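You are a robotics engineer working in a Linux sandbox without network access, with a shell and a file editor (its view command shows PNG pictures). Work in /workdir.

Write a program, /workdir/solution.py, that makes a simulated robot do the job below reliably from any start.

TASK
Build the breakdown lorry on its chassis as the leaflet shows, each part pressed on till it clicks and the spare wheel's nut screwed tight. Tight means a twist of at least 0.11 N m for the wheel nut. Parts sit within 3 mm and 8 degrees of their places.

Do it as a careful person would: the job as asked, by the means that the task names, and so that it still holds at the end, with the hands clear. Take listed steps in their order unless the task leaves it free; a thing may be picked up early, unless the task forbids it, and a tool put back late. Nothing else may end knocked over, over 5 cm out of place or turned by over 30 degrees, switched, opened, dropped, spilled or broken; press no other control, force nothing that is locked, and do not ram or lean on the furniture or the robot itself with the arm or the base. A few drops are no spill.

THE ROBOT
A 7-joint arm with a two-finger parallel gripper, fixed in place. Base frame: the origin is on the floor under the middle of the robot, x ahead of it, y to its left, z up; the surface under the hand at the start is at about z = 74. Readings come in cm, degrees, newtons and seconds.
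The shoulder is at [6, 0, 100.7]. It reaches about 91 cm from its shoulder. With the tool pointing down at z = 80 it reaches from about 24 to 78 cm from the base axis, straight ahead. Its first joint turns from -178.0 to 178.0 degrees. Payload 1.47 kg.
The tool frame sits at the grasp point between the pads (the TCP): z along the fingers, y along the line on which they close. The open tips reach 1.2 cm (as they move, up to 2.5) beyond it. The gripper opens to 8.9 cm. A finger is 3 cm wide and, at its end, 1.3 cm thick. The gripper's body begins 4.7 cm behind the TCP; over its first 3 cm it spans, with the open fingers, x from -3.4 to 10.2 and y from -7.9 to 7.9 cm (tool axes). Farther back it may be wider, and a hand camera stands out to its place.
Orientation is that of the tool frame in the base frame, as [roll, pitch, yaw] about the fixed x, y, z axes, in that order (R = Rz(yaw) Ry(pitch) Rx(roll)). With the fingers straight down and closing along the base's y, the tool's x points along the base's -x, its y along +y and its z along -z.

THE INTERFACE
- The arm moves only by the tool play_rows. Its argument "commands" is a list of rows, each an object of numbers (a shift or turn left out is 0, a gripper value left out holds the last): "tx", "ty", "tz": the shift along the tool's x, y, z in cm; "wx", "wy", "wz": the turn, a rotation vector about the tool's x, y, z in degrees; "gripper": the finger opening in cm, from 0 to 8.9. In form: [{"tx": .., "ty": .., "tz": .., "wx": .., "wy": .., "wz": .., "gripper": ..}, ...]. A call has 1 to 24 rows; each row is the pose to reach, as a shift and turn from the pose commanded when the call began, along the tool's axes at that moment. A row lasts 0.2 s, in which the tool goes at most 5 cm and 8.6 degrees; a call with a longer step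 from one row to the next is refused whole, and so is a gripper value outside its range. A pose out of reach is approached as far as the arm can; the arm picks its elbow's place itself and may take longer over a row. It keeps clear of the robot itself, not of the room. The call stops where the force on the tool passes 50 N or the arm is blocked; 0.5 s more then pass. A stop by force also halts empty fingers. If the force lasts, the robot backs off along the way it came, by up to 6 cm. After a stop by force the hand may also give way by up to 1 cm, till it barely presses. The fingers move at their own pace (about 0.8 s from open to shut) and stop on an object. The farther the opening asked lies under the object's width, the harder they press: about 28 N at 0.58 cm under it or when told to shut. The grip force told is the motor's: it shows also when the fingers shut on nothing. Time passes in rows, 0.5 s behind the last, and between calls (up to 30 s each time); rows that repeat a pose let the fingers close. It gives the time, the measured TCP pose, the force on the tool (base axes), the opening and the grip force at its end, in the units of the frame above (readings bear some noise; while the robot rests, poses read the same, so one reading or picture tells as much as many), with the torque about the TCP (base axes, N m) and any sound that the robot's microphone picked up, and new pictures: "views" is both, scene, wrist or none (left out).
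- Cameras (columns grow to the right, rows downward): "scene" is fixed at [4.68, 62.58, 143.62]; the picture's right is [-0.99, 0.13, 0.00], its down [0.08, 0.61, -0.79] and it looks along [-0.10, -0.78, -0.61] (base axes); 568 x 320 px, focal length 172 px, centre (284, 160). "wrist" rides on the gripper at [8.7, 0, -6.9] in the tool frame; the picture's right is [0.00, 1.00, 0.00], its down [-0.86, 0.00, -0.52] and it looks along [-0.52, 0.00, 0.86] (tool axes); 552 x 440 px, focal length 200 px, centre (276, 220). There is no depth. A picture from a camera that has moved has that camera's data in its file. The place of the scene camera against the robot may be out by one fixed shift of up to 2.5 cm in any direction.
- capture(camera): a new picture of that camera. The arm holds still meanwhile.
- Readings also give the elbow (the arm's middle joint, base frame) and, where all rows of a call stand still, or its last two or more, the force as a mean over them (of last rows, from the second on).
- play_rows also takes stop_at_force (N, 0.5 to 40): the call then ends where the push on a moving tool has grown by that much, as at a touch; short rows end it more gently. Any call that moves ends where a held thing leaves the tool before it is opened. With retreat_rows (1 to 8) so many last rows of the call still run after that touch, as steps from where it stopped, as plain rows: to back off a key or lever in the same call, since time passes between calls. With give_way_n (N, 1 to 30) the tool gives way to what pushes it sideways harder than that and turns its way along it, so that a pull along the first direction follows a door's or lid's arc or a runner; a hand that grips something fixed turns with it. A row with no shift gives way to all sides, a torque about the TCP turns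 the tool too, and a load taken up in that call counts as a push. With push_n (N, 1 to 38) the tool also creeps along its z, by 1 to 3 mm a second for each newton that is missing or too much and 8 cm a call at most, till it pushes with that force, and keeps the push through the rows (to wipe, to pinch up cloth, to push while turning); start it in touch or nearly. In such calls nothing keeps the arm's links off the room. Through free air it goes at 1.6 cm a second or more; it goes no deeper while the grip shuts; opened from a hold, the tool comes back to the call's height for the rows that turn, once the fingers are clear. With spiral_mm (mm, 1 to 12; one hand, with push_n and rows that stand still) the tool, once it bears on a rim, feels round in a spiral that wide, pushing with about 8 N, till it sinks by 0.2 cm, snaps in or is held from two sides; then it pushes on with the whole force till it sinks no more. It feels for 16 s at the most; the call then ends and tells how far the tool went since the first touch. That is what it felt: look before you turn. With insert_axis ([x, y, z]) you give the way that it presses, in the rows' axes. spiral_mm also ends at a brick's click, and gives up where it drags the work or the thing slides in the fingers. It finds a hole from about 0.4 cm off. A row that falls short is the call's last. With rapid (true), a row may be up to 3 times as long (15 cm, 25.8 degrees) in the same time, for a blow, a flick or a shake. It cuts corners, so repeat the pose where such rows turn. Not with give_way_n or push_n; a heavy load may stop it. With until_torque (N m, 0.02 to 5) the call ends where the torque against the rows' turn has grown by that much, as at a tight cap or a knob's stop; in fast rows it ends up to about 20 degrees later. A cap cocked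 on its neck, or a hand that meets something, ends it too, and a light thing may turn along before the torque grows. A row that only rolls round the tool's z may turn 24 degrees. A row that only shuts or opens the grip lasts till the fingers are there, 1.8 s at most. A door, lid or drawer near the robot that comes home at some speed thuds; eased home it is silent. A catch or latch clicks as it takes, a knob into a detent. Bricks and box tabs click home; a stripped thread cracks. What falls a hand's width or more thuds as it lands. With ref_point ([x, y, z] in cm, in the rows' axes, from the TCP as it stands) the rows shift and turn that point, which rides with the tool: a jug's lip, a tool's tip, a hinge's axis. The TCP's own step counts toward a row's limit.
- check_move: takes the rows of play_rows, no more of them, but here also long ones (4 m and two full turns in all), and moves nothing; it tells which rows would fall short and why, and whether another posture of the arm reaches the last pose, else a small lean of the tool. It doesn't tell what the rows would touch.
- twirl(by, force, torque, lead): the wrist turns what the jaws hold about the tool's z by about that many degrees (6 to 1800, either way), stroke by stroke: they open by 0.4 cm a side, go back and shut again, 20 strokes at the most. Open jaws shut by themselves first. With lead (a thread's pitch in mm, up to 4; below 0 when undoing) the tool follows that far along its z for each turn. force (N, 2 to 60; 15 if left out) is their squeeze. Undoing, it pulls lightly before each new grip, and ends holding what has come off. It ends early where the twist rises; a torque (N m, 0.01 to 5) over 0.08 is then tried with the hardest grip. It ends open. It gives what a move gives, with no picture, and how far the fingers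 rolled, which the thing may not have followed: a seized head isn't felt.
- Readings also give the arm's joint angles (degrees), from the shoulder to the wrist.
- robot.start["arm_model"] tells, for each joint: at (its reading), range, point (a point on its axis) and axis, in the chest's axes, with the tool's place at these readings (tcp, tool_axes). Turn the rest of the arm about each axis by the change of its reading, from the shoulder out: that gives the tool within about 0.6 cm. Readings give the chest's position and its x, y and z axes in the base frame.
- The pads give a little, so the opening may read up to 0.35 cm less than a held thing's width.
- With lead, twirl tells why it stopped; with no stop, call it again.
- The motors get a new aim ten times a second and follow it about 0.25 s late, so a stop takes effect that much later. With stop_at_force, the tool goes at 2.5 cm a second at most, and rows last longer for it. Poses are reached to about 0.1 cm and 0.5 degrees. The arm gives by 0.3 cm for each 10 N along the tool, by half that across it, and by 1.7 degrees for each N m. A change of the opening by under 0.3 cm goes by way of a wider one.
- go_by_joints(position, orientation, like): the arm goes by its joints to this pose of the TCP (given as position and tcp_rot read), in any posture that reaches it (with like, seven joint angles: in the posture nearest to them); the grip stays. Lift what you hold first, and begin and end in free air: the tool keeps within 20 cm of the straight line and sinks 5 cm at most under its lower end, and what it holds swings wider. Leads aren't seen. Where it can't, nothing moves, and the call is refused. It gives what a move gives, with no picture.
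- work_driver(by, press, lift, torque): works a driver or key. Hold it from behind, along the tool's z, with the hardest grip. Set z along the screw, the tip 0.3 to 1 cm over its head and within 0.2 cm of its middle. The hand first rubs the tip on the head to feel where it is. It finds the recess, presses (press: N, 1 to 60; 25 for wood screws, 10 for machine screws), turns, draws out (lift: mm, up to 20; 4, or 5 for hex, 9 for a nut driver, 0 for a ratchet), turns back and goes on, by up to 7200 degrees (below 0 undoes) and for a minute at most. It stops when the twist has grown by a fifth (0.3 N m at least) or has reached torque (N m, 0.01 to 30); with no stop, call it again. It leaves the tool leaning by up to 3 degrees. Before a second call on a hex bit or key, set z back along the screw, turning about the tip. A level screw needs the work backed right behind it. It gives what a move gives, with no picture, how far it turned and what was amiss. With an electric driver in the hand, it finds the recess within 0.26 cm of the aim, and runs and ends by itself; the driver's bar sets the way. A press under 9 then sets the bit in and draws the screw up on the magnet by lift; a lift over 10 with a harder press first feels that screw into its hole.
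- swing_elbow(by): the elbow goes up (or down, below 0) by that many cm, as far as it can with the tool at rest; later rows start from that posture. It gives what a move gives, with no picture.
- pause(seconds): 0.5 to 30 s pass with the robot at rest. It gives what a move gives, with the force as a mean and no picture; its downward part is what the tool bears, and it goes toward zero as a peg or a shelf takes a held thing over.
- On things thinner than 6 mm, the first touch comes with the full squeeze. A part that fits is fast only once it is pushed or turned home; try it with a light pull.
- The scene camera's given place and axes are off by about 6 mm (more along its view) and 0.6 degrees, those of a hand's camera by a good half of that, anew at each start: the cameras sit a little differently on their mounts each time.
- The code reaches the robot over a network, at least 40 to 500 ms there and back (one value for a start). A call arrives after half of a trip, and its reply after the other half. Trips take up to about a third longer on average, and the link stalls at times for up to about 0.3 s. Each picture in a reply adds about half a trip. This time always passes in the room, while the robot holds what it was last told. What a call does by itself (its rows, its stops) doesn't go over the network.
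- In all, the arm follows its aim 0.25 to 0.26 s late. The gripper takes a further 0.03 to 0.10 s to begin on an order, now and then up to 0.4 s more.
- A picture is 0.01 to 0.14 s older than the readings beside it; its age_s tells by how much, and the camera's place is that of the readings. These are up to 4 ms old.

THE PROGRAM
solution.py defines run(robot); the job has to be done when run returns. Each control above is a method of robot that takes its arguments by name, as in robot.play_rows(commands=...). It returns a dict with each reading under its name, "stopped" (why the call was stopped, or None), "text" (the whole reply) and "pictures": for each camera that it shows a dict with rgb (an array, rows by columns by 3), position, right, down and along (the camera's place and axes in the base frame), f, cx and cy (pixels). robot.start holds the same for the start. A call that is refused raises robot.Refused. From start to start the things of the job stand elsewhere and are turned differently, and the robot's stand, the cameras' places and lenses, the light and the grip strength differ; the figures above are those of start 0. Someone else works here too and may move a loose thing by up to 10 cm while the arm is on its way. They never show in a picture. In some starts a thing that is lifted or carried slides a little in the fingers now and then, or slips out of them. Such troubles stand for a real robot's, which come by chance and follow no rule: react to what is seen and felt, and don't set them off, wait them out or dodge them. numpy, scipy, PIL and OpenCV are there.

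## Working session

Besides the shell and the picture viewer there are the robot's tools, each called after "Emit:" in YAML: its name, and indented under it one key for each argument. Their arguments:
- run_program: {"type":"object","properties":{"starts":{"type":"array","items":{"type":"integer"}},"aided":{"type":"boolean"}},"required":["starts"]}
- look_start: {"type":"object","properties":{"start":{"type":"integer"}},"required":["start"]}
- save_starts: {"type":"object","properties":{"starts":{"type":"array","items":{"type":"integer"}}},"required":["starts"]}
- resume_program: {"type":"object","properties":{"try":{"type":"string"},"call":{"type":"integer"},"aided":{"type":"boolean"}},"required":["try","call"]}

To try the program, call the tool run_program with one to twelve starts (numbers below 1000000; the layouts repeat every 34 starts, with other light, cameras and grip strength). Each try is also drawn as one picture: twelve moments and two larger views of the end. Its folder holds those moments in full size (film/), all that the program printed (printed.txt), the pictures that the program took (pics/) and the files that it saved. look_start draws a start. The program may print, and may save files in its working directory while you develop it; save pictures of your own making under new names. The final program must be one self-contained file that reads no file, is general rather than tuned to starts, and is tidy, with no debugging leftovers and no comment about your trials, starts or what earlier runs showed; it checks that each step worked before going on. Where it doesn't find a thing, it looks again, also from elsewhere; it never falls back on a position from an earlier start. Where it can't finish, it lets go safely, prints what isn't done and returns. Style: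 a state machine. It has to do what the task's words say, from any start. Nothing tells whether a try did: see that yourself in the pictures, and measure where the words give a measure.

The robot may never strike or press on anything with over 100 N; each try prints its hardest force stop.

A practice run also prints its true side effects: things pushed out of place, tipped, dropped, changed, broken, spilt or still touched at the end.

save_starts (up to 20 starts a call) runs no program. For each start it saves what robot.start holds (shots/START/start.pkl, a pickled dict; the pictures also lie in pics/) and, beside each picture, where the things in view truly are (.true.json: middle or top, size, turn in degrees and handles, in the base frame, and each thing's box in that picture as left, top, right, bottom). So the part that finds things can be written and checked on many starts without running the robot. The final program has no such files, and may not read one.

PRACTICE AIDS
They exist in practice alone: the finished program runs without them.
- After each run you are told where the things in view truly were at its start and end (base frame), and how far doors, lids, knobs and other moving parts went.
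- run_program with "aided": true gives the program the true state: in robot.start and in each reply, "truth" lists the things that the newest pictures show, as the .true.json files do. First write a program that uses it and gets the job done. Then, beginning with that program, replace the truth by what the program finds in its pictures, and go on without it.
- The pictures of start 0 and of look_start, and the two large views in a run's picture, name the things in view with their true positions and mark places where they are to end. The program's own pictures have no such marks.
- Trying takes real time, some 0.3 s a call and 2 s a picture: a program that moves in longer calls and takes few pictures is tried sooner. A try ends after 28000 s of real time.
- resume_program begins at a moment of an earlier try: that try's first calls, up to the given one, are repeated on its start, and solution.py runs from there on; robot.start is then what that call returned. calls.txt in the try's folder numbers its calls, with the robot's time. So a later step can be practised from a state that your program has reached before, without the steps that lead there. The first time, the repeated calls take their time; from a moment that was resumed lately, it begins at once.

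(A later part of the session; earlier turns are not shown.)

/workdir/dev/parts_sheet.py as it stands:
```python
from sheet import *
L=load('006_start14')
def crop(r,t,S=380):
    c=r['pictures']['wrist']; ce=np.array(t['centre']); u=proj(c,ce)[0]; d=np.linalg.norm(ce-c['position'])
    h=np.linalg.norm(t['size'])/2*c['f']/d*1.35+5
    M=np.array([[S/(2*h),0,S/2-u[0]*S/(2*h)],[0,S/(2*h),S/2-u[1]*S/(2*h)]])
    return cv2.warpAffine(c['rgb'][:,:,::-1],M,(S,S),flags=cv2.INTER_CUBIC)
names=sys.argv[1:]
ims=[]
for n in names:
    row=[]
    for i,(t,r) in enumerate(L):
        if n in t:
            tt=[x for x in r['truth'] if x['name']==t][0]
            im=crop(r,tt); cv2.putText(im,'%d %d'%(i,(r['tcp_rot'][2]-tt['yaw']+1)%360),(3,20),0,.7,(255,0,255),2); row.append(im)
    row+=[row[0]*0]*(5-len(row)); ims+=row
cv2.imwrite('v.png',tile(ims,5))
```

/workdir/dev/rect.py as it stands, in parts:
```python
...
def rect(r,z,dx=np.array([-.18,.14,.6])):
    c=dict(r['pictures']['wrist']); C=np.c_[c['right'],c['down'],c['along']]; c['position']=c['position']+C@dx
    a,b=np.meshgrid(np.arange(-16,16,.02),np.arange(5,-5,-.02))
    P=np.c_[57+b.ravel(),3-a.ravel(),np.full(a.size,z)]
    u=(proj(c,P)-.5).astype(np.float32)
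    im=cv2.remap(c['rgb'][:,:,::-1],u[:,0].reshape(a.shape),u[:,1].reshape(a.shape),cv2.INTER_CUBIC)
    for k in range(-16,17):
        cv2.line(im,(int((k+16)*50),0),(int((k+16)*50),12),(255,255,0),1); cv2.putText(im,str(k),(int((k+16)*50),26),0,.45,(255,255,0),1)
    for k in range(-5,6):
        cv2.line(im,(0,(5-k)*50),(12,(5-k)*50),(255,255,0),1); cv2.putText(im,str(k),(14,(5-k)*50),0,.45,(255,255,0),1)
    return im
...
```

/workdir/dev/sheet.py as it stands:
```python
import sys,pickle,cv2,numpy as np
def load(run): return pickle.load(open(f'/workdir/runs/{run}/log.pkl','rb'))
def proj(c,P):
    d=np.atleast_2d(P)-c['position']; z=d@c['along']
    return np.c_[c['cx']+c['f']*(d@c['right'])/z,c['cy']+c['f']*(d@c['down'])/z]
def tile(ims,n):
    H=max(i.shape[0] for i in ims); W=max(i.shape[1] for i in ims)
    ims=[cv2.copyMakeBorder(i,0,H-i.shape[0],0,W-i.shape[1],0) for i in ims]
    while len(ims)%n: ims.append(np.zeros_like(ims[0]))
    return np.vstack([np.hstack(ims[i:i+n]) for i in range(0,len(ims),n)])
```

View /workdir/dev/v.png

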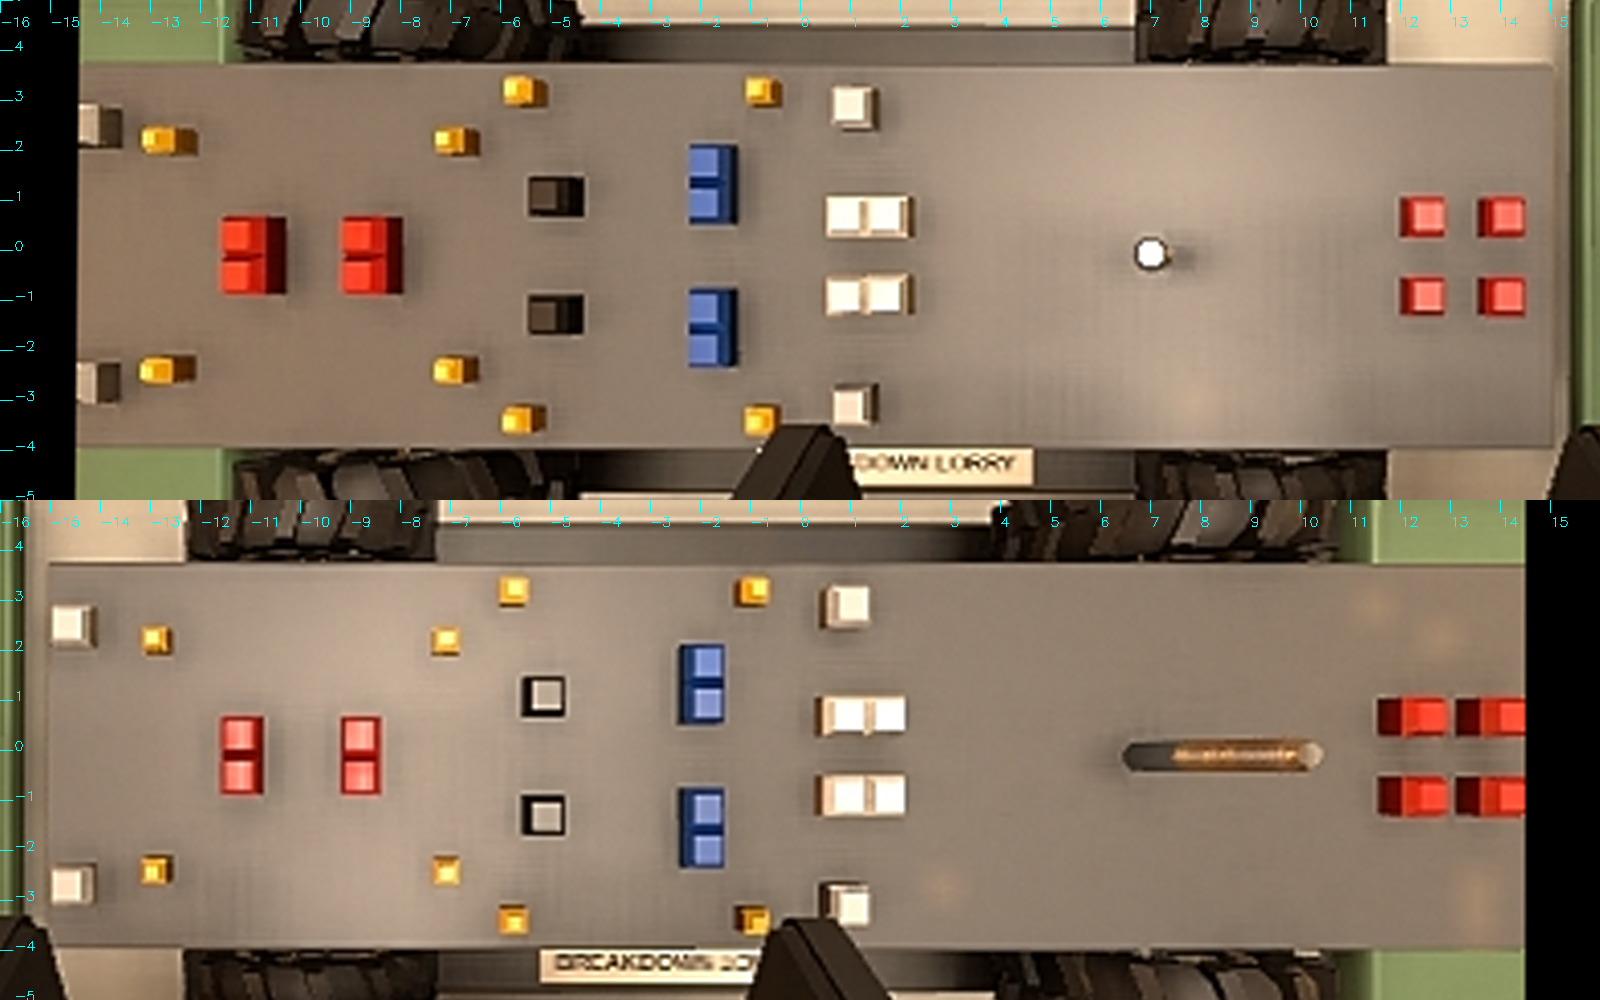

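```bash
mkdir -p /workdir/src; cd /workdir/src; cat > a_geom.py <<'E'
import itertools

import cv2
import numpy as np
from scipy.spatial import ConvexHull
from scipy.spatial.transform import Rotation

# ------------------------------------------------------------------ geometry
# Lengths are in cm and angles in degrees; a pose is a 4 x 4 matrix.

X, Y, Z = np.eye(3)


def rot(vector):
    return cv2.Rodrigues(np.radians(np.asarray(vector, float)))[0]


def rotvec(matrix):
    return Rotation.from_matrix(matrix[:3, :3]).as_rotvec(degrees=True)


def pose(at=(0, 0, 0), turn=None):
    out = np.eye(4)
    out[:3, 3] = at
    if turn is not None:
        out[:3, :3] = turn
    return out


def spin(axis, angle):
    return pose(turn=rot(axis * angle))


def inv(p):
    return pose(-p[:3, :3].T @ p[:3, 3], p[:3, :3].T)


def apply(p, points):
    return points @ p[:3, :3].T + p[:3, 3]


def shifted(p, by):
    return pose(by) @ p


def nudged(p, twist):
    """The pose shifted by twist[:3] and turned about its own origin by twist[3:]."""
    return pose(p[:3, 3] + twist[:3], rot(twist[3:]) @ p[:3, :3])


def apart(a, b):
    """Distance and angle between two poses."""
    return np.linalg.norm(a[:3, 3] - b[:3, 3]), np.linalg.norm(rotvec(inv(a) @ b))


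def heading(vector):
    return np.degrees(np.arctan2(vector[1], vector[0]))


def wrap(angle):
    return (angle + 180) % 360 - 180


def unit(vectors):
    return vectors / np.maximum(np.linalg.norm(vectors, axis=-1, keepdims=True), 1e-9)


def between(a, b):
    return np.degrees(np.arccos(np.clip(unit(a) @ unit(b), -1, 1)))


def aligning(a, b):
    """The shortest rotation that takes direction a to direction b."""
    axis = np.cross(a, b)
    if np.linalg.norm(axis) < 1e-6:
        axis = np.cross(a, X if abs(a[0]) < 0.9 else Y)
    return rot(unit(axis) * between(a, b))


def facing_down(yaw):
    return rot(Z * yaw) @ rot(X * 180)


# -------------------------------------------------------------- solid shapes

def box(x, y, z):
    """Corners of a box; a side is given as (low, high) or as a width about zero."""
    spans = [s if np.ndim(s) else (-s / 2, s / 2) for s in (x, y, z)]
    return np.array(list(itertools.product(*spans)), float)


def rounded(corners, radius):
    middle = corners.mean(0)
    bulge = unit(np.array(list(itertools.product((0, 1), repeat=3))[1:], float)) * radius
    return np.vstack([c + np.sign(c - middle) * (bulge - radius) for c in corners])


def rod(start, end, radius, sides=24):
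    start, end = np.array(start, float), np.array(end, float)
    angles = np.arange(sides) * 2 * np.pi / sides
    ring = radius * np.c_[np.cos(angles), np.sin(angles), 0 * angles] @ aligning(Z, unit(end - start)).T
    return np.vstack([start + ring, end + ring])


def stud(x, y, z, width, height, bevel):
    top = width - 2 * bevel
    return np.vstack([box(width, width, (0, height - bevel)), box(top, top, (height, height))[::2]]) + (x, y, z)


class Shape:
    """A union of coloured convex solids, sampled along its edges and over its faces."""

    def __init__(self, solids, spacing=0.15):
        self.vertices = np.vstack([points for _, points in solids])
        planes, edges, skin, self.first, self.ties = [], [], [], [], []
        offset = 0
        for colour, points in solids:
            hull = ConvexHull(points)
            self.first.append(sum(map(len, planes)))
            planes.append(np.unique(hull.equations.round(5), axis=0))
            for face, corners in enumerate(hull.simplices):
                normal = hull.equations[face, :3]
                skin += [(*p, *normal, COLOURS.index(colour)) for p in self._scatter(points[corners], 2 * spacing)]
                for k, other in enumerate(hull.neighbors[face]):
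                    beside = hull.equations[other, :3]
                    if other < face or normal @ beside > 0.9999:
                        continue
                    i, j = np.delete(corners, k)
                    along = points[j] - points[i]
                    count = max(1, round(np.linalg.norm(along) / spacing))
                    for t in (np.arange(count) + 0.5) / count:
                        edges.append((*(points[i] + t * along), *unit(along), *normal, *beside,
                                      np.linalg.norm(along) / count))
                        self.ties.append((offset + i, offset + j, t))
            offset += len(points)
        self.planes = np.vstack(planes)
        edges, skin = np.array(edges), np.array(skin)
        bare = ~self.contains(skin[:, :3] + 0.01 * skin[:, 3:6])
        self.skin, self.skin_normal, self.skin_colour = skin[bare, :3], skin[bare, 3:6], skin[bare, 6].astype(int)
        self.edge, self.along, self.left, self.right = np.split(edges[:, :12], 4, axis=1)
        self.length = edges[:, 12]
        self.crease = (self.left * self.right).sum(1) < 0.6
        self.low, self.high = self.vertices.min(0), self.vertices.max(0)
        self.middle = (self.low + self.high) / 2
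        self.radius = np.linalg.norm(self.vertices - self.middle, axis=1).max()

    @staticmethod
    def _scatter(triangle, spacing):
        a, b, c = triangle
        random = np.random.default_rng(int(abs(triangle @ (7, 31, 101)).sum() * 100))
        count = int(np.linalg.norm(np.cross(b - a, c - a)) / 2 / spacing ** 2 + random.random())
        uv = (random.random(2) + np.arange(count)[:, None] * (0.75488, 0.56984)) % 1
        uv = np.where(uv.sum(1, keepdims=True) > 1, 1 - uv, uv)
        return a + uv @ (b - a, c - a)

    def depth(self, points):
        """How far each point lies outside the shape (a lower bound); negative inside."""
        heights = points @ self.planes[:, :3].T + self.planes[:, 3]
        return np.maximum.reduceat(heights, self.first, axis=1).min(1)

    def contains(self, points):
        return self.depth(points) < 0

    def hides(self, points, eye, skin=0.012):
        """Which points the shape hides from the eye."""
        if not len(points):
            return np.zeros(0, bool)
        here = (points @ self.planes[:, :3].T + self.planes[:, 3] + skin).astype(np.float32)
        there = (self.planes[:, :3] @ eye + self.planes[:, 3] + skin).astype(np.float32)
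        drop = here - there
        cut = here / np.where(np.abs(drop) < 1e-6, 1e-6, drop)
        enter = np.maximum.reduceat(np.where(drop > -1e-6, cut, 0), self.first, axis=1)
        leave = np.minimum.reduceat(np.where(drop > -1e-6, 1, cut), self.first, axis=1)
        return (np.maximum(enter, 0) < np.minimum(leave, 1)).any(1)

    def edges_seen(self, eye):
        """Indices of the edge samples seen from the eye, and which of them are on an outline."""
        sight = unit(eye - self.edge)
        a, b = (sight * self.left).sum(1), (sight * self.right).sum(1)
        outline = a * b < 0
        index = np.flatnonzero(outline | self.crease & (np.minimum(a, b) > 0.05))
        index = index[~self.hides(self.edge[index], eye)]
        return index, outline[index]

    def skin_seen(self, eye):
        index = np.flatnonzero((unit(eye - self.skin) * self.skin_normal).sum(1) > 0.2)
        return index[~self.hides(self.skin[index], eye)]


COLOURS = ("red", "orange", "yellow", "blue", "black", "white", "grey", "purple", "glass", "metal")

E
cd /workdir/dev; cat > fitlib.py <<'E'
import sys; sys.path.insert(0,'/workdir/src')
from a_geom import *
import pickle
from scipy.optimize import least_squares
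from sheet import tile, load
np.set_printoptions(precision=3,suppress=True,linewidth=170)
NOM=pose((8.66,0,-6.96),rot([-24.42,-24.42,87.62]))
class V:
    def __init__(s,r):
        c=r['pictures']['wrist']; s.rgb=c['rgb']; C=np.c_[c['right'],c['down'],c['along']]; u,_,vt=np.linalg.svd(C)
        s.cam=pose(c['position'],u@vt); s.tool=pose(r['position'],Rotation.from_euler('xyz',r['tcp_rot'],degrees=True).as_matrix()); s.f=c['f']; s.r=r
        s.im=np.log(cv2.GaussianBlur(s.rgb.astype(np.float32),(0,0),.5)+25)
def project(P,f): return P[:,:2]/P[:,2:]*f+(275.5,219.5)
def sample(im,uv):
    sh=uv.shape[:-1]; uv=uv.astype(np.float32).reshape(sh[0],-1,2)
    return cv2.remap(im,uv[...,0],uv[...,1],cv2.INTER_CUBIC,borderMode=cv2.BORDER_REPLICATE).reshape(*sh,-1)
def measure(v,uv,n,reach):
    s=np.arange(-reach-1,reach+1.01,.5); t=n[:,::-1]*(1,-1)
    g=uv[:,None,None]+s[None,:,None,None]*n[:,None,None]+np.array([-1,0,1])[None,None,:,None]*t[:,None,None]
    p=sample(v.im,g).mean(2); d=np.linalg.norm(p[:,2:]-p[:,:-2],axis=2); s=s[1:-1]
    pk=(d[:,1:-1]>=d[:,:-2])&(d[:,1:-1]>d[:,2:]); sc=pk*np.sqrt(d[:,1:-1])*np.exp(-.5*(s[1:-1]/(reach*.7))**2)
    k=sc.argmax(1); i=np.arange(len(k)); a,b,c=d[i,k],d[i,k+1],d[i,k+2]
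    off=s[k+1]+.25*(a-c)/np.minimum(a-2*b+c,-1e-6)
    return off,np.where(sc[i,k]>0,b,0)
def gmask(uv):
    x=np.abs(uv[:,0]-276); y=uv[:,1]
    return (y<395)&(y>3)&(x<272)&~((y>245)&(x>60)&(y>245+(x-130)*.6))
def corr(v,shape,M,f,reach,thr=.05):
    # M: model->camera
    idx,out=shape.edges_seen(inv(M)[:3,3]); P=apply(M,shape.edge[idx]); uv=project(P,f); d=project(apply(M,shape.edge[idx]+.01*shape.along[idx]),f)-uv
    ln=np.linalg.norm(d,axis=1)*100*shape.length[idx]; n=unit(d)[:,::-1]*(1,-1)
    ok=gmask(uv)&(P[:,2]>2); idx,uv,n,out,ln=idx[ok],uv[ok],n[ok],out[ok],ln[ok]
    if not len(idx): return idx,uv,n,np.zeros(0)
    off,st=measure(v,uv,n,reach); ok=st>thr
    w=np.sqrt(np.minimum(st/.2,1)*np.minimum(ln,2)/2*np.where(out,1,.4))
    return idx[ok],(uv+off[:,None]*n)[ok],n[ok],w[ok]
def draw(v,shape,M,f,S=4,half=None,col=(255,255,0)):
    idx,out=shape.edges_seen(inv(M)[:3,3]); uv=project(apply(M,shape.edge[idx]),f)
    if half:
        c=(uv.min(0)+uv.max(0))/2; h=(uv.max(0)-uv.min(0)).max()/2+8; S=half/h; o=c-h; sz=(2*half,2*half)
    else: o=np.zeros(2); sz=(int(552*S),int(440*S))
    im=cv2.warpAffine(v.rgb[:,:,::-1],np.array([[S,0,-o[0]*S],[0,S,-o[1]*S]]),sz,flags=cv2.INTER_CUBIC)
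    im=(255*(im/255.)**.7).astype(np.uint8)
    for p,k in zip((uv-o)*S,out): cv2.circle(im,(int(p[0]*16),int(p[1]*16)),14,col if k else (0,255,0),-1,cv2.LINE_AA,4)
    return im
def tied(shape,verts,idx):
    t=np.array(shape.ties)[idx]; return verts[t[:,0].astype(int)]*(1-t[:,2:])+verts[t[:,1].astype(int)]*t[:,2:]
E
cat > fitcha.py <<'E'
from fitlib import *
L=load('006_start14'); Vs=[V(r) for t,r in L if t=='cha']
P0=dict(z=80.6,dl=30,dw=7.6,dt=.4,w=.8,h=.5,b=.1,yw=.55,yh=.5,bx=-14.6,by=2.6,b1=-12.9,b2=-7.1,bY=2.3,m1=-11.2,m2=-8.8,my=.4,c1=-5.7,c2=-.9,cy=3.3,dx=-5.1,dy=1.2,sx=-1.85,s1=1.05,s2=1.85,kx=1.,ky=3.,a1=.9,a2=1.7,ay=.8,tx=7.,tr=.3,th=3.2,p1=12.4,p2=14.,py=.8)
def solids(p):
    S=[('grey',box(p['dl'],p['dw'],(-p['dt'],0))),('metal',rod((p['tx'],0,0),(p['tx'],0,p['th']),p['tr']))]
    for s in (1,-1):
        for c,x,y in [('white','bx','by'),('red','m1','my'),('red','m2','my'),('black','dx','dy'),('blue','sx','s1'),('blue','sx','s2'),('white','kx','ky'),('white','a1','ay'),('white','a2','ay'),('red','p1','py'),('red','p2','py')]:
            S.append((c,stud(p[x],s*p[y],0,p['w'],p['h'],p['b'])))
        for x,y in [('b1','bY'),('b2','bY'),('c1','cy'),('c2','cy')]: S.append(('yellow',stud(p[x],s*p[y],0,p['yw'],p['yh'],p['b'])))
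    return S
keys=list(P0); x=np.r_[-.18,.14,.6,.2,.1,.05,0,0,0,0,[P0[k] for k in keys]]
def unpack(x):
    p=dict(zip(keys,x[10:])); return pose(x[:3],rot(x[3:6])),200.5*(1+x[6]/100),pose((57+x[7],3+x[8],p['z']),rot(Z*(x[9]-90))),p
src=sys.argv[1]
def cam(v): return v.cam if src=='cam' else v.tool@NOM
for it,reach in enumerate([5,4,3,3,2,2,1.5,1.5]):
    D,f,T,p=unpack(x); sh=Shape(solids(p),.2)
    C=[corr(v,sh,inv(cam(v)@D)@T,f,reach) for v in Vs]
    free=np.arange(11) if it<2 else np.arange(len(x))
    x0=x.copy()
    def res(y):
        z=x0.copy(); z[free]=y
        D,f,T,p=unpack(z); vs=np.vstack([a for _,a in solids(p)]); E=tied(sh,vs,slice(None))
        return np.concatenate([w*((project(apply(inv(cam(v)@D)@T,E[i]),f)-uv)*n).sum(1) for v,(i,uv,n,w) in zip(Vs,C)]+[(y-x0[free])*.3])
    o=least_squares(res,x[free],loss='cauchy',f_scale=reach/4,max_nfev=8); x[free]=o.x
    print(reach,x[:10],np.median(np.abs(o.fun)),len(o.fun))
D,f,T,p=unpack(x); print({k:round(float(v),2) for k,v in p.items()})
pickle.dump((D,f,T,p),open(f'cal14_{src}.pkl','wb'))
sh=Shape(solids(p),.12)
for k,v in enumerate(Vs):
    y=np.zeros(6)
    for _ in range(2):
        i,uv,n,w=corr(v,sh,inv(cam(v)@D)@nudged(T,y),f,2)
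        y=least_squares(lambda y:w*((project(apply(inv(cam(v)@D)@nudged(T,y),sh.edge[i]),f)-uv)*n).sum(1),y,loss='cauchy',f_scale=.4).x
    print(k,y)
cv2.imwrite('v.png',np.vstack([draw(Vs[k],sh,inv(cam(Vs[k])@D)@T,f,3.4)[a:b] for k,a,b in ((1,560,920),(12,130,720))]))
E
python3 fitcha.py tool | tail -16; python3 fitcha.py cam
```

```text
1.5 [-0.182  0.11   0.656  0.162  0.137 -0.003 -0.033 -0.002 -0.034 -0.051] 0.2498101291507291 14509
{'z': 80.57, 'dl': 30.55, 'dw': 7.95, 'dt': 0.52, 'w': 0.77, 'h': 0.85, 'b': 0.38, 'yw': 0.49, 'yh': 0.62, 'bx': -14.61, 'by': 2.6, 'b1': -12.94, 'b2': -7.09, 'bY': 2.32, 'm1': -11.21, 'm2': -8.81, 'my': 0.41, 'c1': -5.73, 'c2': -0.89, 'cy': 3.32, 'dx': -5.11, 'dy': 1.2, 'sx': -1.9, 's1': 1.04, 's2': 1.84, 'kx': 1.0, 'ky': 3.0, 'a1': 0.89, 'a2': 1.7, 'ay': 0.8, 'tx': 7.11, 'tr': 0.28, 'th': 3.08, 'p1': 12.51, 'p2': 14.11, 'py': 0.8}
0 [-0.017  0.006 -0.008  0.027 -0.051  0.032]
1 [ 0.004 -0.012  0.003 -0.037 -0.059 -0.014]
2 [ 0.015  0.018  0.004  0.147 -0.108  0.029]
3 [ 0.004 -0.011 -0.004 -0.358 -0.073 -0.086]
4 [-0.014 -0.012 -0.032  0.014  0.28  -0.005]
5 [-0.002 -0.008  0.004  0.095  0.03  -0.022]
6 [ 0.022  0.041  0.003 -0.046 -0.022 -0.025]
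7 [-0.013 -0.003  0.01  -0.067  0.018  0.045]
8 [-0.015 -0.006  0.041  0.18   0.21  -0.058]
9 [ 0.001 -0.021  0.031 -0.167 -0.238  0.034]
10 [ 0.012 -0.002  0.003 -0.018 -0.07  -0.012]
11 [-0.     0.001 -0.004  0.002 -0.146 -0.021]
12 [-0.012 -0.006  0.028 -0.104 -0.111 -0.033]
13 [0.011 0.013 0.004 0.012 0.005 0.038]
5 [-0.148  0.102  0.53   0.052  0.007 -0.027  1.239 -0.051 -0.043 -0.06 ] 0.7341783807839032 13125
4 [-0.13   0.095  0.461  0.007 -0.047 -0.038  1.901 -0.059 -0.057 -0.068] 0.6464682917642937 13006
3 [-0.156  0.125  0.534  0.127  0.055 -0.023  0.77  -0.06  -0.058 -0.063] 0.28212190681838484 12838
3 [-0.16   0.116  0.609  0.11   0.071 -0.026  0.257 -0.06  -0.06  -0.051] 0.2948556824507903 14270
2 [-0.16   0.122  0.637  0.127  0.072 -0.027  0.033 -0.06  -0.061 -0.049] 0.26763632876608845 14504
2 [-0.159  0.125  0.645  0.135  0.068 -0.028 -0.016 -0.06  -0.06  -0.05 ] 0.26664958273312295 15285
1.5 [-0.159  0.127  0.646  0.139  0.07  -0.026 -0.05  -0.06  -0.067 -0.05 ] 0.24839036795895592 14940
1.5 [-0.158  0.131  0.648  0.15   0.067 -0.025 -0.09  -0.06  -0.073 -0.051] 0.2488989543492508 14579
{'z': 80.59, 'dl': 30.49, 'dw': 7.95, 'dt': 0.03, 'w': 0.77, 'h': 0.85, 'b': 0.38, 'yw': 0.48, 'yh': 0.62, 'bx': -14.62, 'by': 2.59, 'b1': -12.96, 'b2': -7.11, 'bY': 2.32, 'm1': -11.23, 'm2': -8.83, 'my': 0.41, 'c1': -5.75, 'c2': -0.91, 'cy': 3.32, 'dx': -5.12, 'dy': 1.2, 'sx': -1.92, 's1': 1.04, 's2': 1.85, 'kx': 0.98, 'ky': 3.0, 'a1': 0.87, 'a2': 1.69, 'ay': 0.79, 'tx': 7.09, 'tr': 0.28, 'th': 3.08, 'p1': 12.49, 'p2': 14.08, 'py': 0.8}
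0 [-0.004 -0.006 -0.022 -0.034 -0.052  0.003]
1 [ 0.004  0.     0.029 -0.051  0.012  0.015]
2 [-0.004  0.013 -0.004  0.012 -0.016  0.024]
3 [-0.001  0.001  0.026 -0.231 -0.129 -0.026]
4 [ 0.002  0.018  0.002 -0.084  0.218 -0.004]
5 [-0.023 -0.008 -0.004 -0.085  0.137  0.051]
6 [ 0.03   0.06   0.038 -0.062 -0.065  0.023]
7 [ 0.026  0.005  0.016  0.022 -0.131 -0.027]
8 [-0.021  0.024  0.085  0.128  0.313 -0.084]
9 [-0.007 -0.     0.022 -0.172 -0.175  0.011]
10 [ 0.006  0.007 -0.002 -0.005 -0.062  0.003]
11 [-0.003  0.006 -0.011  0.019 -0.206 -0.003]
12 [ 0.006 -0.01  -0.003 -0.026 -0.145 -0.012]
13 [-0.016  0.008  0.017 -0.074  0.078 -0.027]
```

View /workdir/dev/v.png

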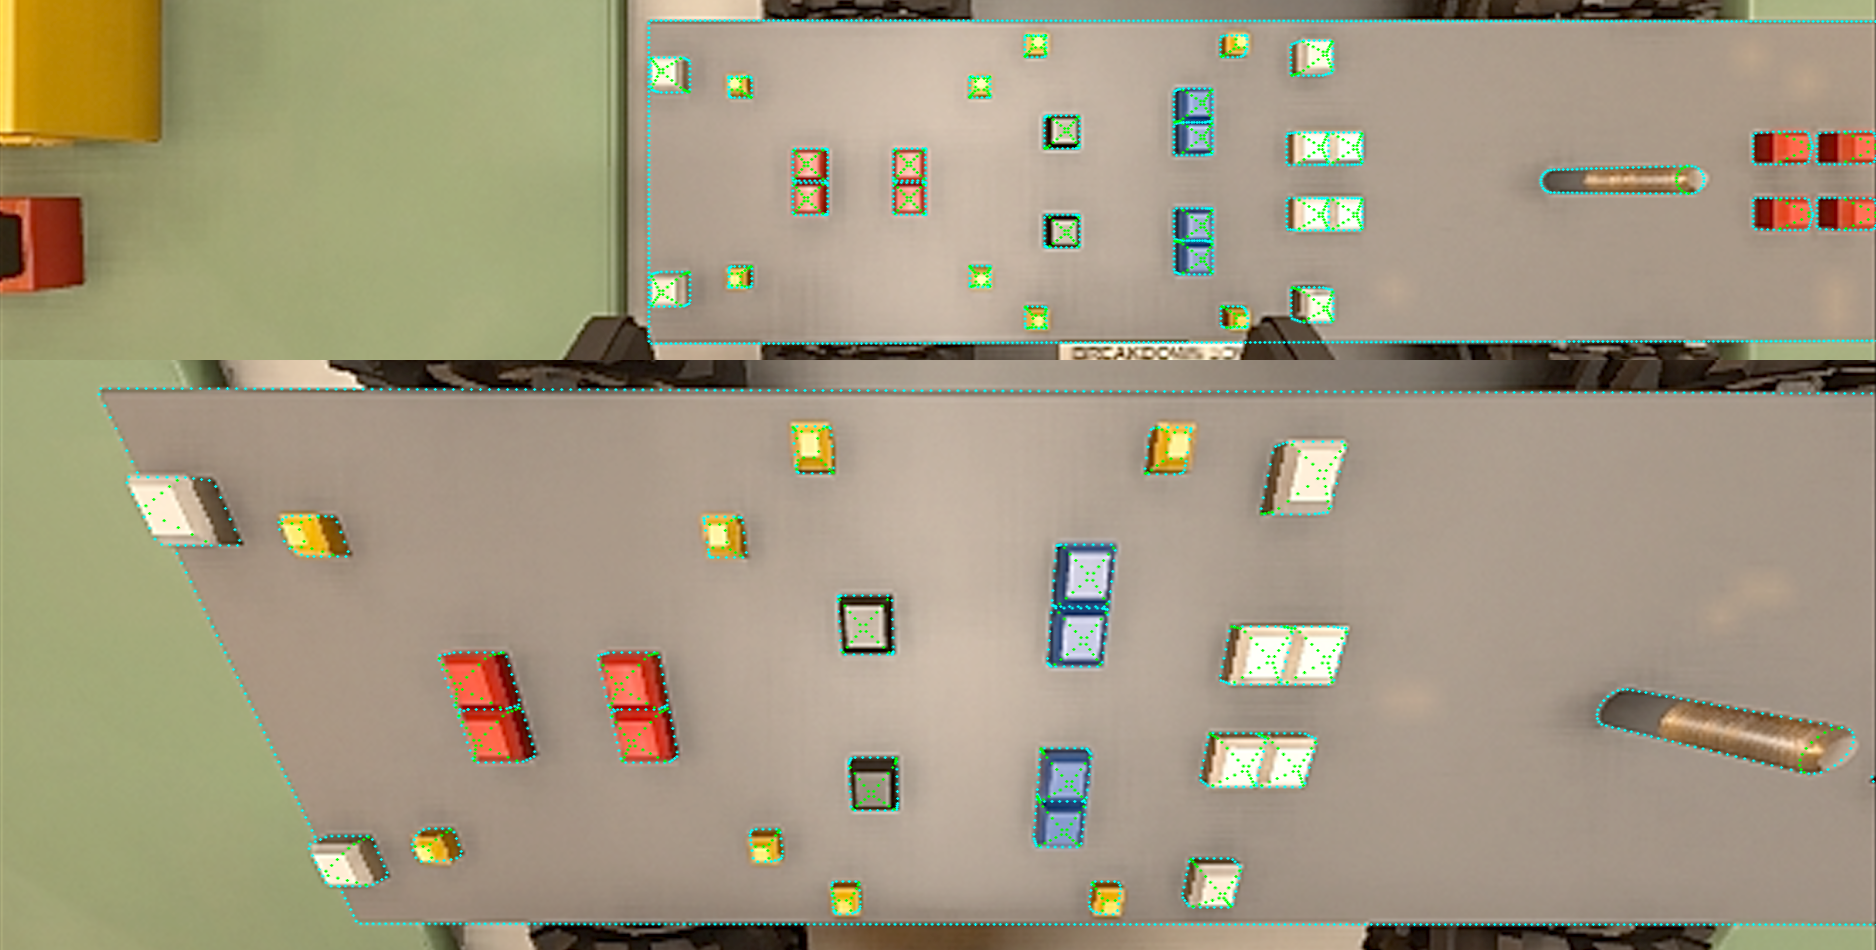

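```bash
cd /workdir/dev; python3 - <<'E'
import re
s=open('fitcha.py').read()
s=s.replace("dl=30,dw=7.6,dt=.4,w=.8,h=.5,b=.1,yw=.55,yh=.5","dl=30.5,dw=7.9,dt=.4,w=.78,h=.6,b=.1,yw=.5,yh=.6").replace("tx=7.,","tx=7.1,").replace("p1=12.4,p2=14.","p1=12.5,p2=14.1")
s=s.replace("(y-x0[free])*.3]","(y-x0[free])*.3]+[[(p['b']-.1)*3000,(p['dt']-.4)*3000]]").replace("loss='cauchy',f_scale=reach/4,max_nfev=8","loss='soft_l1',f_scale=reach/6,max_nfev=8").replace("[5,4,3,3,2,2,1.5,1.5]","[4,3,2,1.5,1.5]")
open('fitcha.py','w').write(s)
E
python3 fitcha.py tool | head -6; python3 parts_sheet.py dash
```

```text
4 [-0.176  0.107  0.628  0.148  0.111 -0.001  0.243 -0.002 -0.017 -0.051] 0.3259343582362786 12903
3 [-0.177  0.1    0.639  0.139  0.116 -0.006  0.229 -0.001 -0.021 -0.056] 0.3154957675539506 12881
2 [-0.182  0.101  0.644  0.142  0.136 -0.005  0.081 -0.    -0.032 -0.054] 0.23841899965859792 12876
1.5 [-0.186  0.103  0.657  0.146  0.145 -0.003 -0.017 -0.001 -0.035 -0.053] 0.23114633280059854 12944
1.5 [-0.186  0.103  0.659  0.147  0.146 -0.003 -0.023 -0.001 -0.035 -0.053] 0.23119339688678794 12950
{'z': 80.56, 'dl': 30.54, 'dw': 7.95, 'dt': 0.4, 'w': 0.77, 'h': 0.56, 'b': 0.1, 'yw': 0.48, 'yh': 0.57, 'bx': -14.61, 'by': 2.6, 'b1': -12.93, 'b2': -7.1, 'bY': 2.31, 'm1': -11.22, 'm2': -8.82, 'my': 0.41, 'c1': -5.74, 'c2': -0.89, 'cy': 3.32, 'dx': -5.11, 'dy': 1.2, 'sx': -1.91, 's1': 1.03, 's2': 1.84, 'kx': 1.0, 'ky': 3.0, 'a1': 0.88, 'a2': 1.7, 'ay': 0.8, 'tx': 7.11, 'tr': 0.28, 'th': 3.1, 'p1': 12.51, 'p2': 14.11, 'py': 0.8}
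```

View /workdir/dev/v.png

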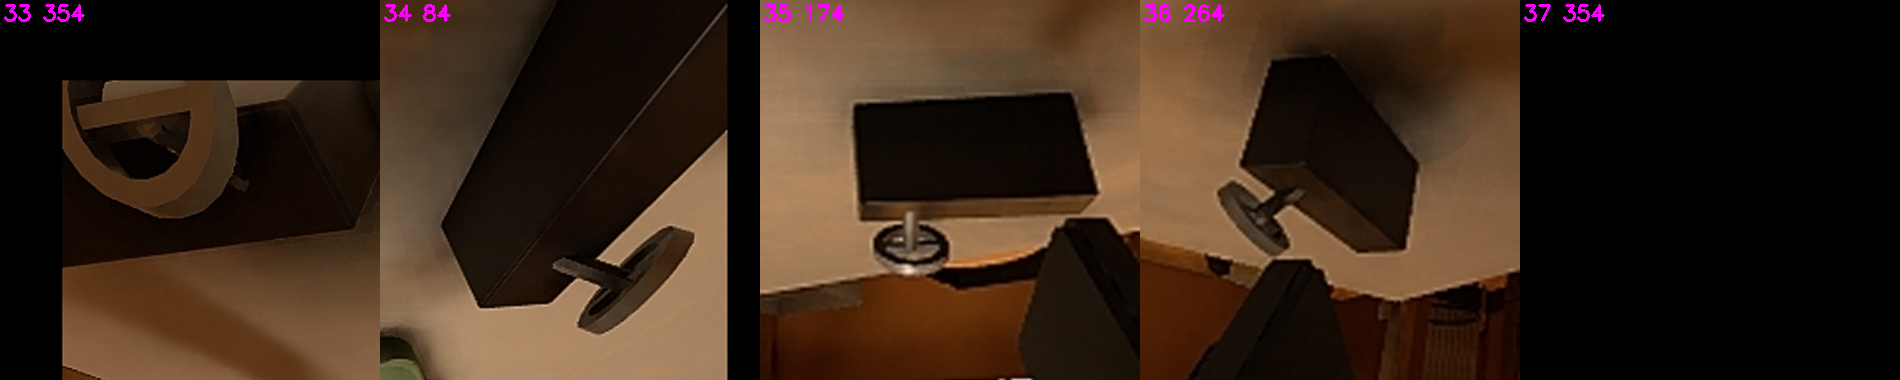

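```bash
cd /workdir/dev; cat > fitparts.py <<'E'
from fitlib import *
L=load('006_start14'); D,f,_,_=pickle.load(open('cal14_tool.pkl','rb'))
class O(dict): __getattr__=dict.__getitem__
def jib(p):
    a=np.array([p.x0,0,p.z0]); b=np.array([p.x1,0,p.z1]); d=unit(b-a); n=np.cross(d,Y)
    return [('orange',box(p.l,p.w,(0,p.h))),('grey',rod((p.wx,-p.wl,p.wz),(p.wx,p.wl,p.wz),p.wr)),
      ('orange',np.array([e+s*n*p.t/2+u*Y*p.bw/2 for e in (a,b) for s in (1,-1) for u in (1,-1)]))]
def dash(p):
    c=np.array([p.cx,p.cy,p.cz]); d=np.array([np.cos(p.a),0,np.sin(p.a)])
    return [('black',box(p.l,p.w,(0,p.h))),('grey',rod(c-d*p.t,c+d*p.t,p.r))]
M={
'drive motor':(dict(l=4.4,w=3.,h=1.1,x0=-2.,x1=1.2,x2=2.,r=1.,cz=1.9),lambda p:[('red',box(p.l,p.w,(0,p.h))),('metal',rod((p.x0,0,p.cz),(p.x1,0,p.cz),p.r)),('black',rod((p.x1,0,p.cz),(p.x2,0,p.cz),p.r))],0),
'battery pack':(dict(l=2.5,w=3.3,h=2.6,z0=1.8,z1=2.3,e=.05),lambda p:[('white',box(p.l,p.w,(0,p.h))),('purple',box(p.l+p.e,p.w+p.e,(p.z0,p.z1)))],0),
'lorry seat':(dict(l=2.2,w=2.4,h=1.1,x0=.2,x1=1.1,bw=2.3,H=4.),lambda p:[('blue',box(p.l,p.w,(0,p.h))),('blue',rounded(box((p.x0,p.x1),p.bw,(.7,p.H)),.25))],0),
'front bumper':(dict(l=1.6,w=9.2,h=1.6,ly=3.5,lz=.9,r=.5,e=.3),lambda p:[('grey',box(p.l,p.w,(0,p.h)))]+[('white',rod((-p.l/2,s*p.ly,p.lz),(-p.l/2-p.e,s*p.ly,p.lz),p.r)) for s in (1,-1)],.15),
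'lorry cab':(dict(l=5.8,w=7.6,h=6.8,sx=-.8,sy=1.2,sh=.6,wy=3.2,z0=3.6,z1=6.3,a=-2.3,b=1.2),lambda p:[('yellow',box(p.l,p.w,(0,p.h))),('glass',box((-p.l/2-.02,0),2*p.wy,(p.z0,p.z1))),('glass',box((p.a,p.b),p.w+.04,(p.z0,p.z1)))]+[('yellow',stud(p.sx,s*p.sy,p.h,.77,p.sh,.1)) for s in (1,-1)],0),
'lorry bonnet':(dict(l=6.8,w=5.6,h=3.8,gy=2.,z0=.8,z1=3.2,e=.15),lambda p:[('yellow',box(p.l,p.w,(0,p.h))),('glass',box((-p.l/2-p.e,0),2*p.gy,(p.z0,p.z1)))],.1),
'light bar':(dict(l=1.6,w=5.2,h=1.,ll=1.4,y0=.8,y1=2.4,H=1.9,Hw=1.8),lambda p:[('black',box(p.l,p.w,(0,p.h))),('white',box(p.ll,2*p.y0,(p.h,p.Hw)))]+[('orange',rounded(box(p.ll,(s*p.y0,s*p.y1),(p.h-.2,p.H)),.25)) for s in (1,-1)],0),
'crane post':(dict(l=3.2,w=3.2,h=1.2,tl=2.4,tw=2.4,H=4.,sx=.4,sy=.4,sh=.6),lambda p:[('red',box(p.l,p.w,(0,p.h))),('red',box(p.tl,p.tw,(p.h,p.H)))]+[('red',stud(a*p.sx,b*p.sy,p.H,.77,p.sh,.1)) for a in (1,-1) for b in (1,-1)],0),
'crane jib':(dict(l=3.2,w=2.6,h=1.4,wx=-.8,wz=2.1,wl=1.,wr=.7,x0=0.1,z0=1.5,x1=4.3,z1=7.6,t=.9,bw=.8),jib,-1.55),
'exhaust stack':(dict(l=1.8,w=1.8,h=1.,r=.7,h1=5.6,r2=.5,H=7.8,r3=.3),lambda p:[('black',box(p.l,p.w,(0,p.h))),('grey',rod((0,0,p.h),(0,0,p.h1),p.r)),('grey',rod((0,0,p.h1),(0,0,p.H),p.r2)),('black',rod((0,0,p.H-1),(0,0,p.H+.015),p.r3))],0),
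'spare wheel':(dict(R=2.65,h=2.,r1=1.55,r2=1.3,r3=.5,r4=.3,z=1.95),lambda p:[('black',rod((0,0,0),(0,0,p.h),p.R))]+[('white',rod((0,0,1),(0,0,p.h+.01*k+.01),r)) for k,r in enumerate((p.r1,p.r2,p.r4))],0),
'wheel nut':(dict(R=1.28,h=1.5,r=.32),lambda p:[('red',rod((0,0,0),(0,0,p.h),p.R)),('black',rod((0,0,1),(0,0,p.h+.015),p.r))],0),
'dashboard':(dict(l=1.4,w=5.2,h=2.6,cx=.9,cy=-1.45,cz=3.2,a=.8,t=.1,r=.75),dash,-.35),
}
ims=[]
for name,(P0,fn,ox) in M.items():
    if not any(k in name for k in sys.argv[1:]): continue
    rs=[r for t,r in L if t==name]; t=[x for x in rs[0]['truth'] if x['name']==name][0]; Vs=[V(r) for r in rs]
    T0=pose((*t['centre'][:2],t['foot_top_z'][0]-.03),rot(Z*t['yaw']))@pose((ox,0,0))
    keys=list(P0); x=np.r_[0,0,0,[P0[k] for k in keys]]
    def unpack(x): return nudged(T0,np.r_[x[:2],0,0,0,x[2]]),O(zip(keys,x[3:]))
    for it,reach in enumerate([6,5,5,4,3,3,2,2,1.5]):
        T,p=unpack(x); sh=Shape(fn(p),.1); C=[corr(v,sh,inv(v.tool@NOM@D)@T,f,reach) for v in Vs]; x0=x.copy()
        def res(z):
            T,p=unpack(z); E=tied(sh,np.vstack([a for _,a in fn(p)]),slice(None))
            return np.concatenate([w*((project(apply(inv(v.tool@NOM@D)@T,E[i]),f)-uv)*n).sum(1) for v,(i,uv,n,w) in zip(Vs,C)]+[(z-x0)*np.r_[1,1,.3,np.ones(len(keys))*5]])
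        o=least_squares(res,x,loss='cauchy',f_scale=reach/4,max_nfev=10); x=o.x
    T,p=unpack(x); sh=Shape(fn(p),.12); print(name,x[:3],{k:round(float(v),2) for k,v in p.items()},'%.2f'%np.median(np.abs(o.fun)),'bbox',sh.high-sh.low,t['size'])
    row=[draw(v,sh,inv(v.tool@NOM@D)@T,f,half=150) for v in Vs]; ims+=row+[row[0]*0]*(5-len(row))
cv2.imwrite('v.png',tile(ims,5))
E
python3 fitparts.py motor battery seat bumper cab; cp v.png v1.png; python3 fitparts.py bonnet bar post jib; cp v.png v2.png; python3 fitparts.py stack spare nut dash; cp v.png v3.png
```

```text
drive motor [ 0.003 -0.001 -0.227] {'l': 4.33, 'w': 2.95, 'h': 1.36, 'x0': -1.96, 'x1': 0.92, 'x2': 1.91, 'r': 1.09, 'cz': 1.8} 0.25 bbox [4.33  2.951 2.896] [4.4, 3.0, 2.9]
battery pack [0.045 0.005 0.295] {'l': 2.55, 'w': 3.34, 'h': 2.6, 'z0': 1.75, 'z1': 2.23, 'e': 0.08} 0.24 bbox [2.626 3.424 2.595] [2.6, 3.4, 2.6]
lorry seat [-0.012 -0.013 -0.498] {'l': 2.09, 'w': 2.32, 'h': 1.38, 'x0': 0.14, 'x1': 1.08, 'bw': 2.33, 'H': 3.96} 0.15 bbox [2.123 2.33  3.958] [2.2, 2.4, 4.0]
front bumper [ 0.014 -0.039 -0.198] {'l': 1.56, 'w': 9.09, 'h': 1.61, 'ly': 3.4, 'lz': 0.94, 'r': 0.54, 'e': 0.22} 0.22 bbox [1.78  9.086 1.606] [1.9, 9.2, 1.6]
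lorry cab [-0.036  0.009  0.01 ] {'l': 5.93, 'w': 7.71, 'h': 6.69, 'sx': -0.79, 'sy': 1.2, 'sh': 0.69, 'wy': 3.31, 'z0': 3.62, 'z1': 6.35, 'a': -2.44, 'b': 1.26} 0.18 bbox [5.948 7.746 7.381] [6.0, 7.8, 7.4]
lorry bonnet [ 0.     0.103 -0.228] {'l': 6.86, 'w': 5.74, 'h': 3.74, 'gy': 1.96, 'z0': 0.73, 'z1': 3.55, 'e': 0.13} 0.21 bbox [6.987 5.743 3.742] [7.0, 5.8, 3.8]
light bar [0.046 0.053 0.089] {'l': 1.45, 'w': 5.08, 'h': 1.07, 'll': 1.35, 'y0': 0.79, 'y1': 2.45, 'H': 1.88, 'Hw': 1.7} 0.26 bbox [1.449 5.081 1.884] [1.6, 5.2, 1.9]
crane post [-0.041 -0.018 -0.172] {'l': 3.12, 'w': 3.12, 'h': 1.61, 'tl': 2.38, 'tw': 2.39, 'H': 4.01, 'sx': 0.4, 'sy': 0.4, 'sh': 0.59} 0.18 bbox [3.121 3.125 4.601] [3.2, 3.2, 4.6]
crane jib [0.056 0.009 0.578] {'l': 3.17, 'w': 2.56, 'h': 1.57, 'wx': -0.73, 'wz': 2.35, 'wl': 1.03, 'wr': 0.79, 'x0': 0.25, 'z0': 1.5, 'x1': 4.21, 'z1': 7.6, 't': 0.99, 'bw': 0.87} 0.18 bbox [6.208 2.558 7.87 ] [6.3, 2.6, 7.9]
exhaust stack [ 0.004 -0.023 -0.057] {'l': 1.73, 'w': 1.71, 'h': 1.48, 'r': 0.7, 'h1': 5.64, 'r2': 0.47, 'H': 7.8, 'r3': 0.28} 0.24 bbox [1.731 1.712 7.811] [1.8, 1.8, 7.8]
spare wheel [-0.04   0.006 -0.202] {'R': 2.86, 'h': 1.87, 'r1': 1.76, 'r2': 1.48, 'r3': 0.5, 'r4': 0.28, 'z': 1.95} 0.31 bbox [5.726 5.726 1.899] [5.8, 5.8, 2.0]
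wheel nut [0.001 0.028 0.084] {'R': 1.22, 'h': 1.69, 'r': 0.31} 0.18 bbox [2.43  2.43  1.706] [2.6, 2.6, 1.5]
dashboard [-0.015  0.006 -0.11 ] {'l': 1.29, 'w': 5.11, 'h': 2.6, 'cx': 0.87, 'cy': -1.5, 'cz': 3.25, 'a': 0.7, 't': 0.13, 'r': 0.8} 0.22 bbox [2.133 5.106 3.946] [2.1, 5.2, 3.8]
```

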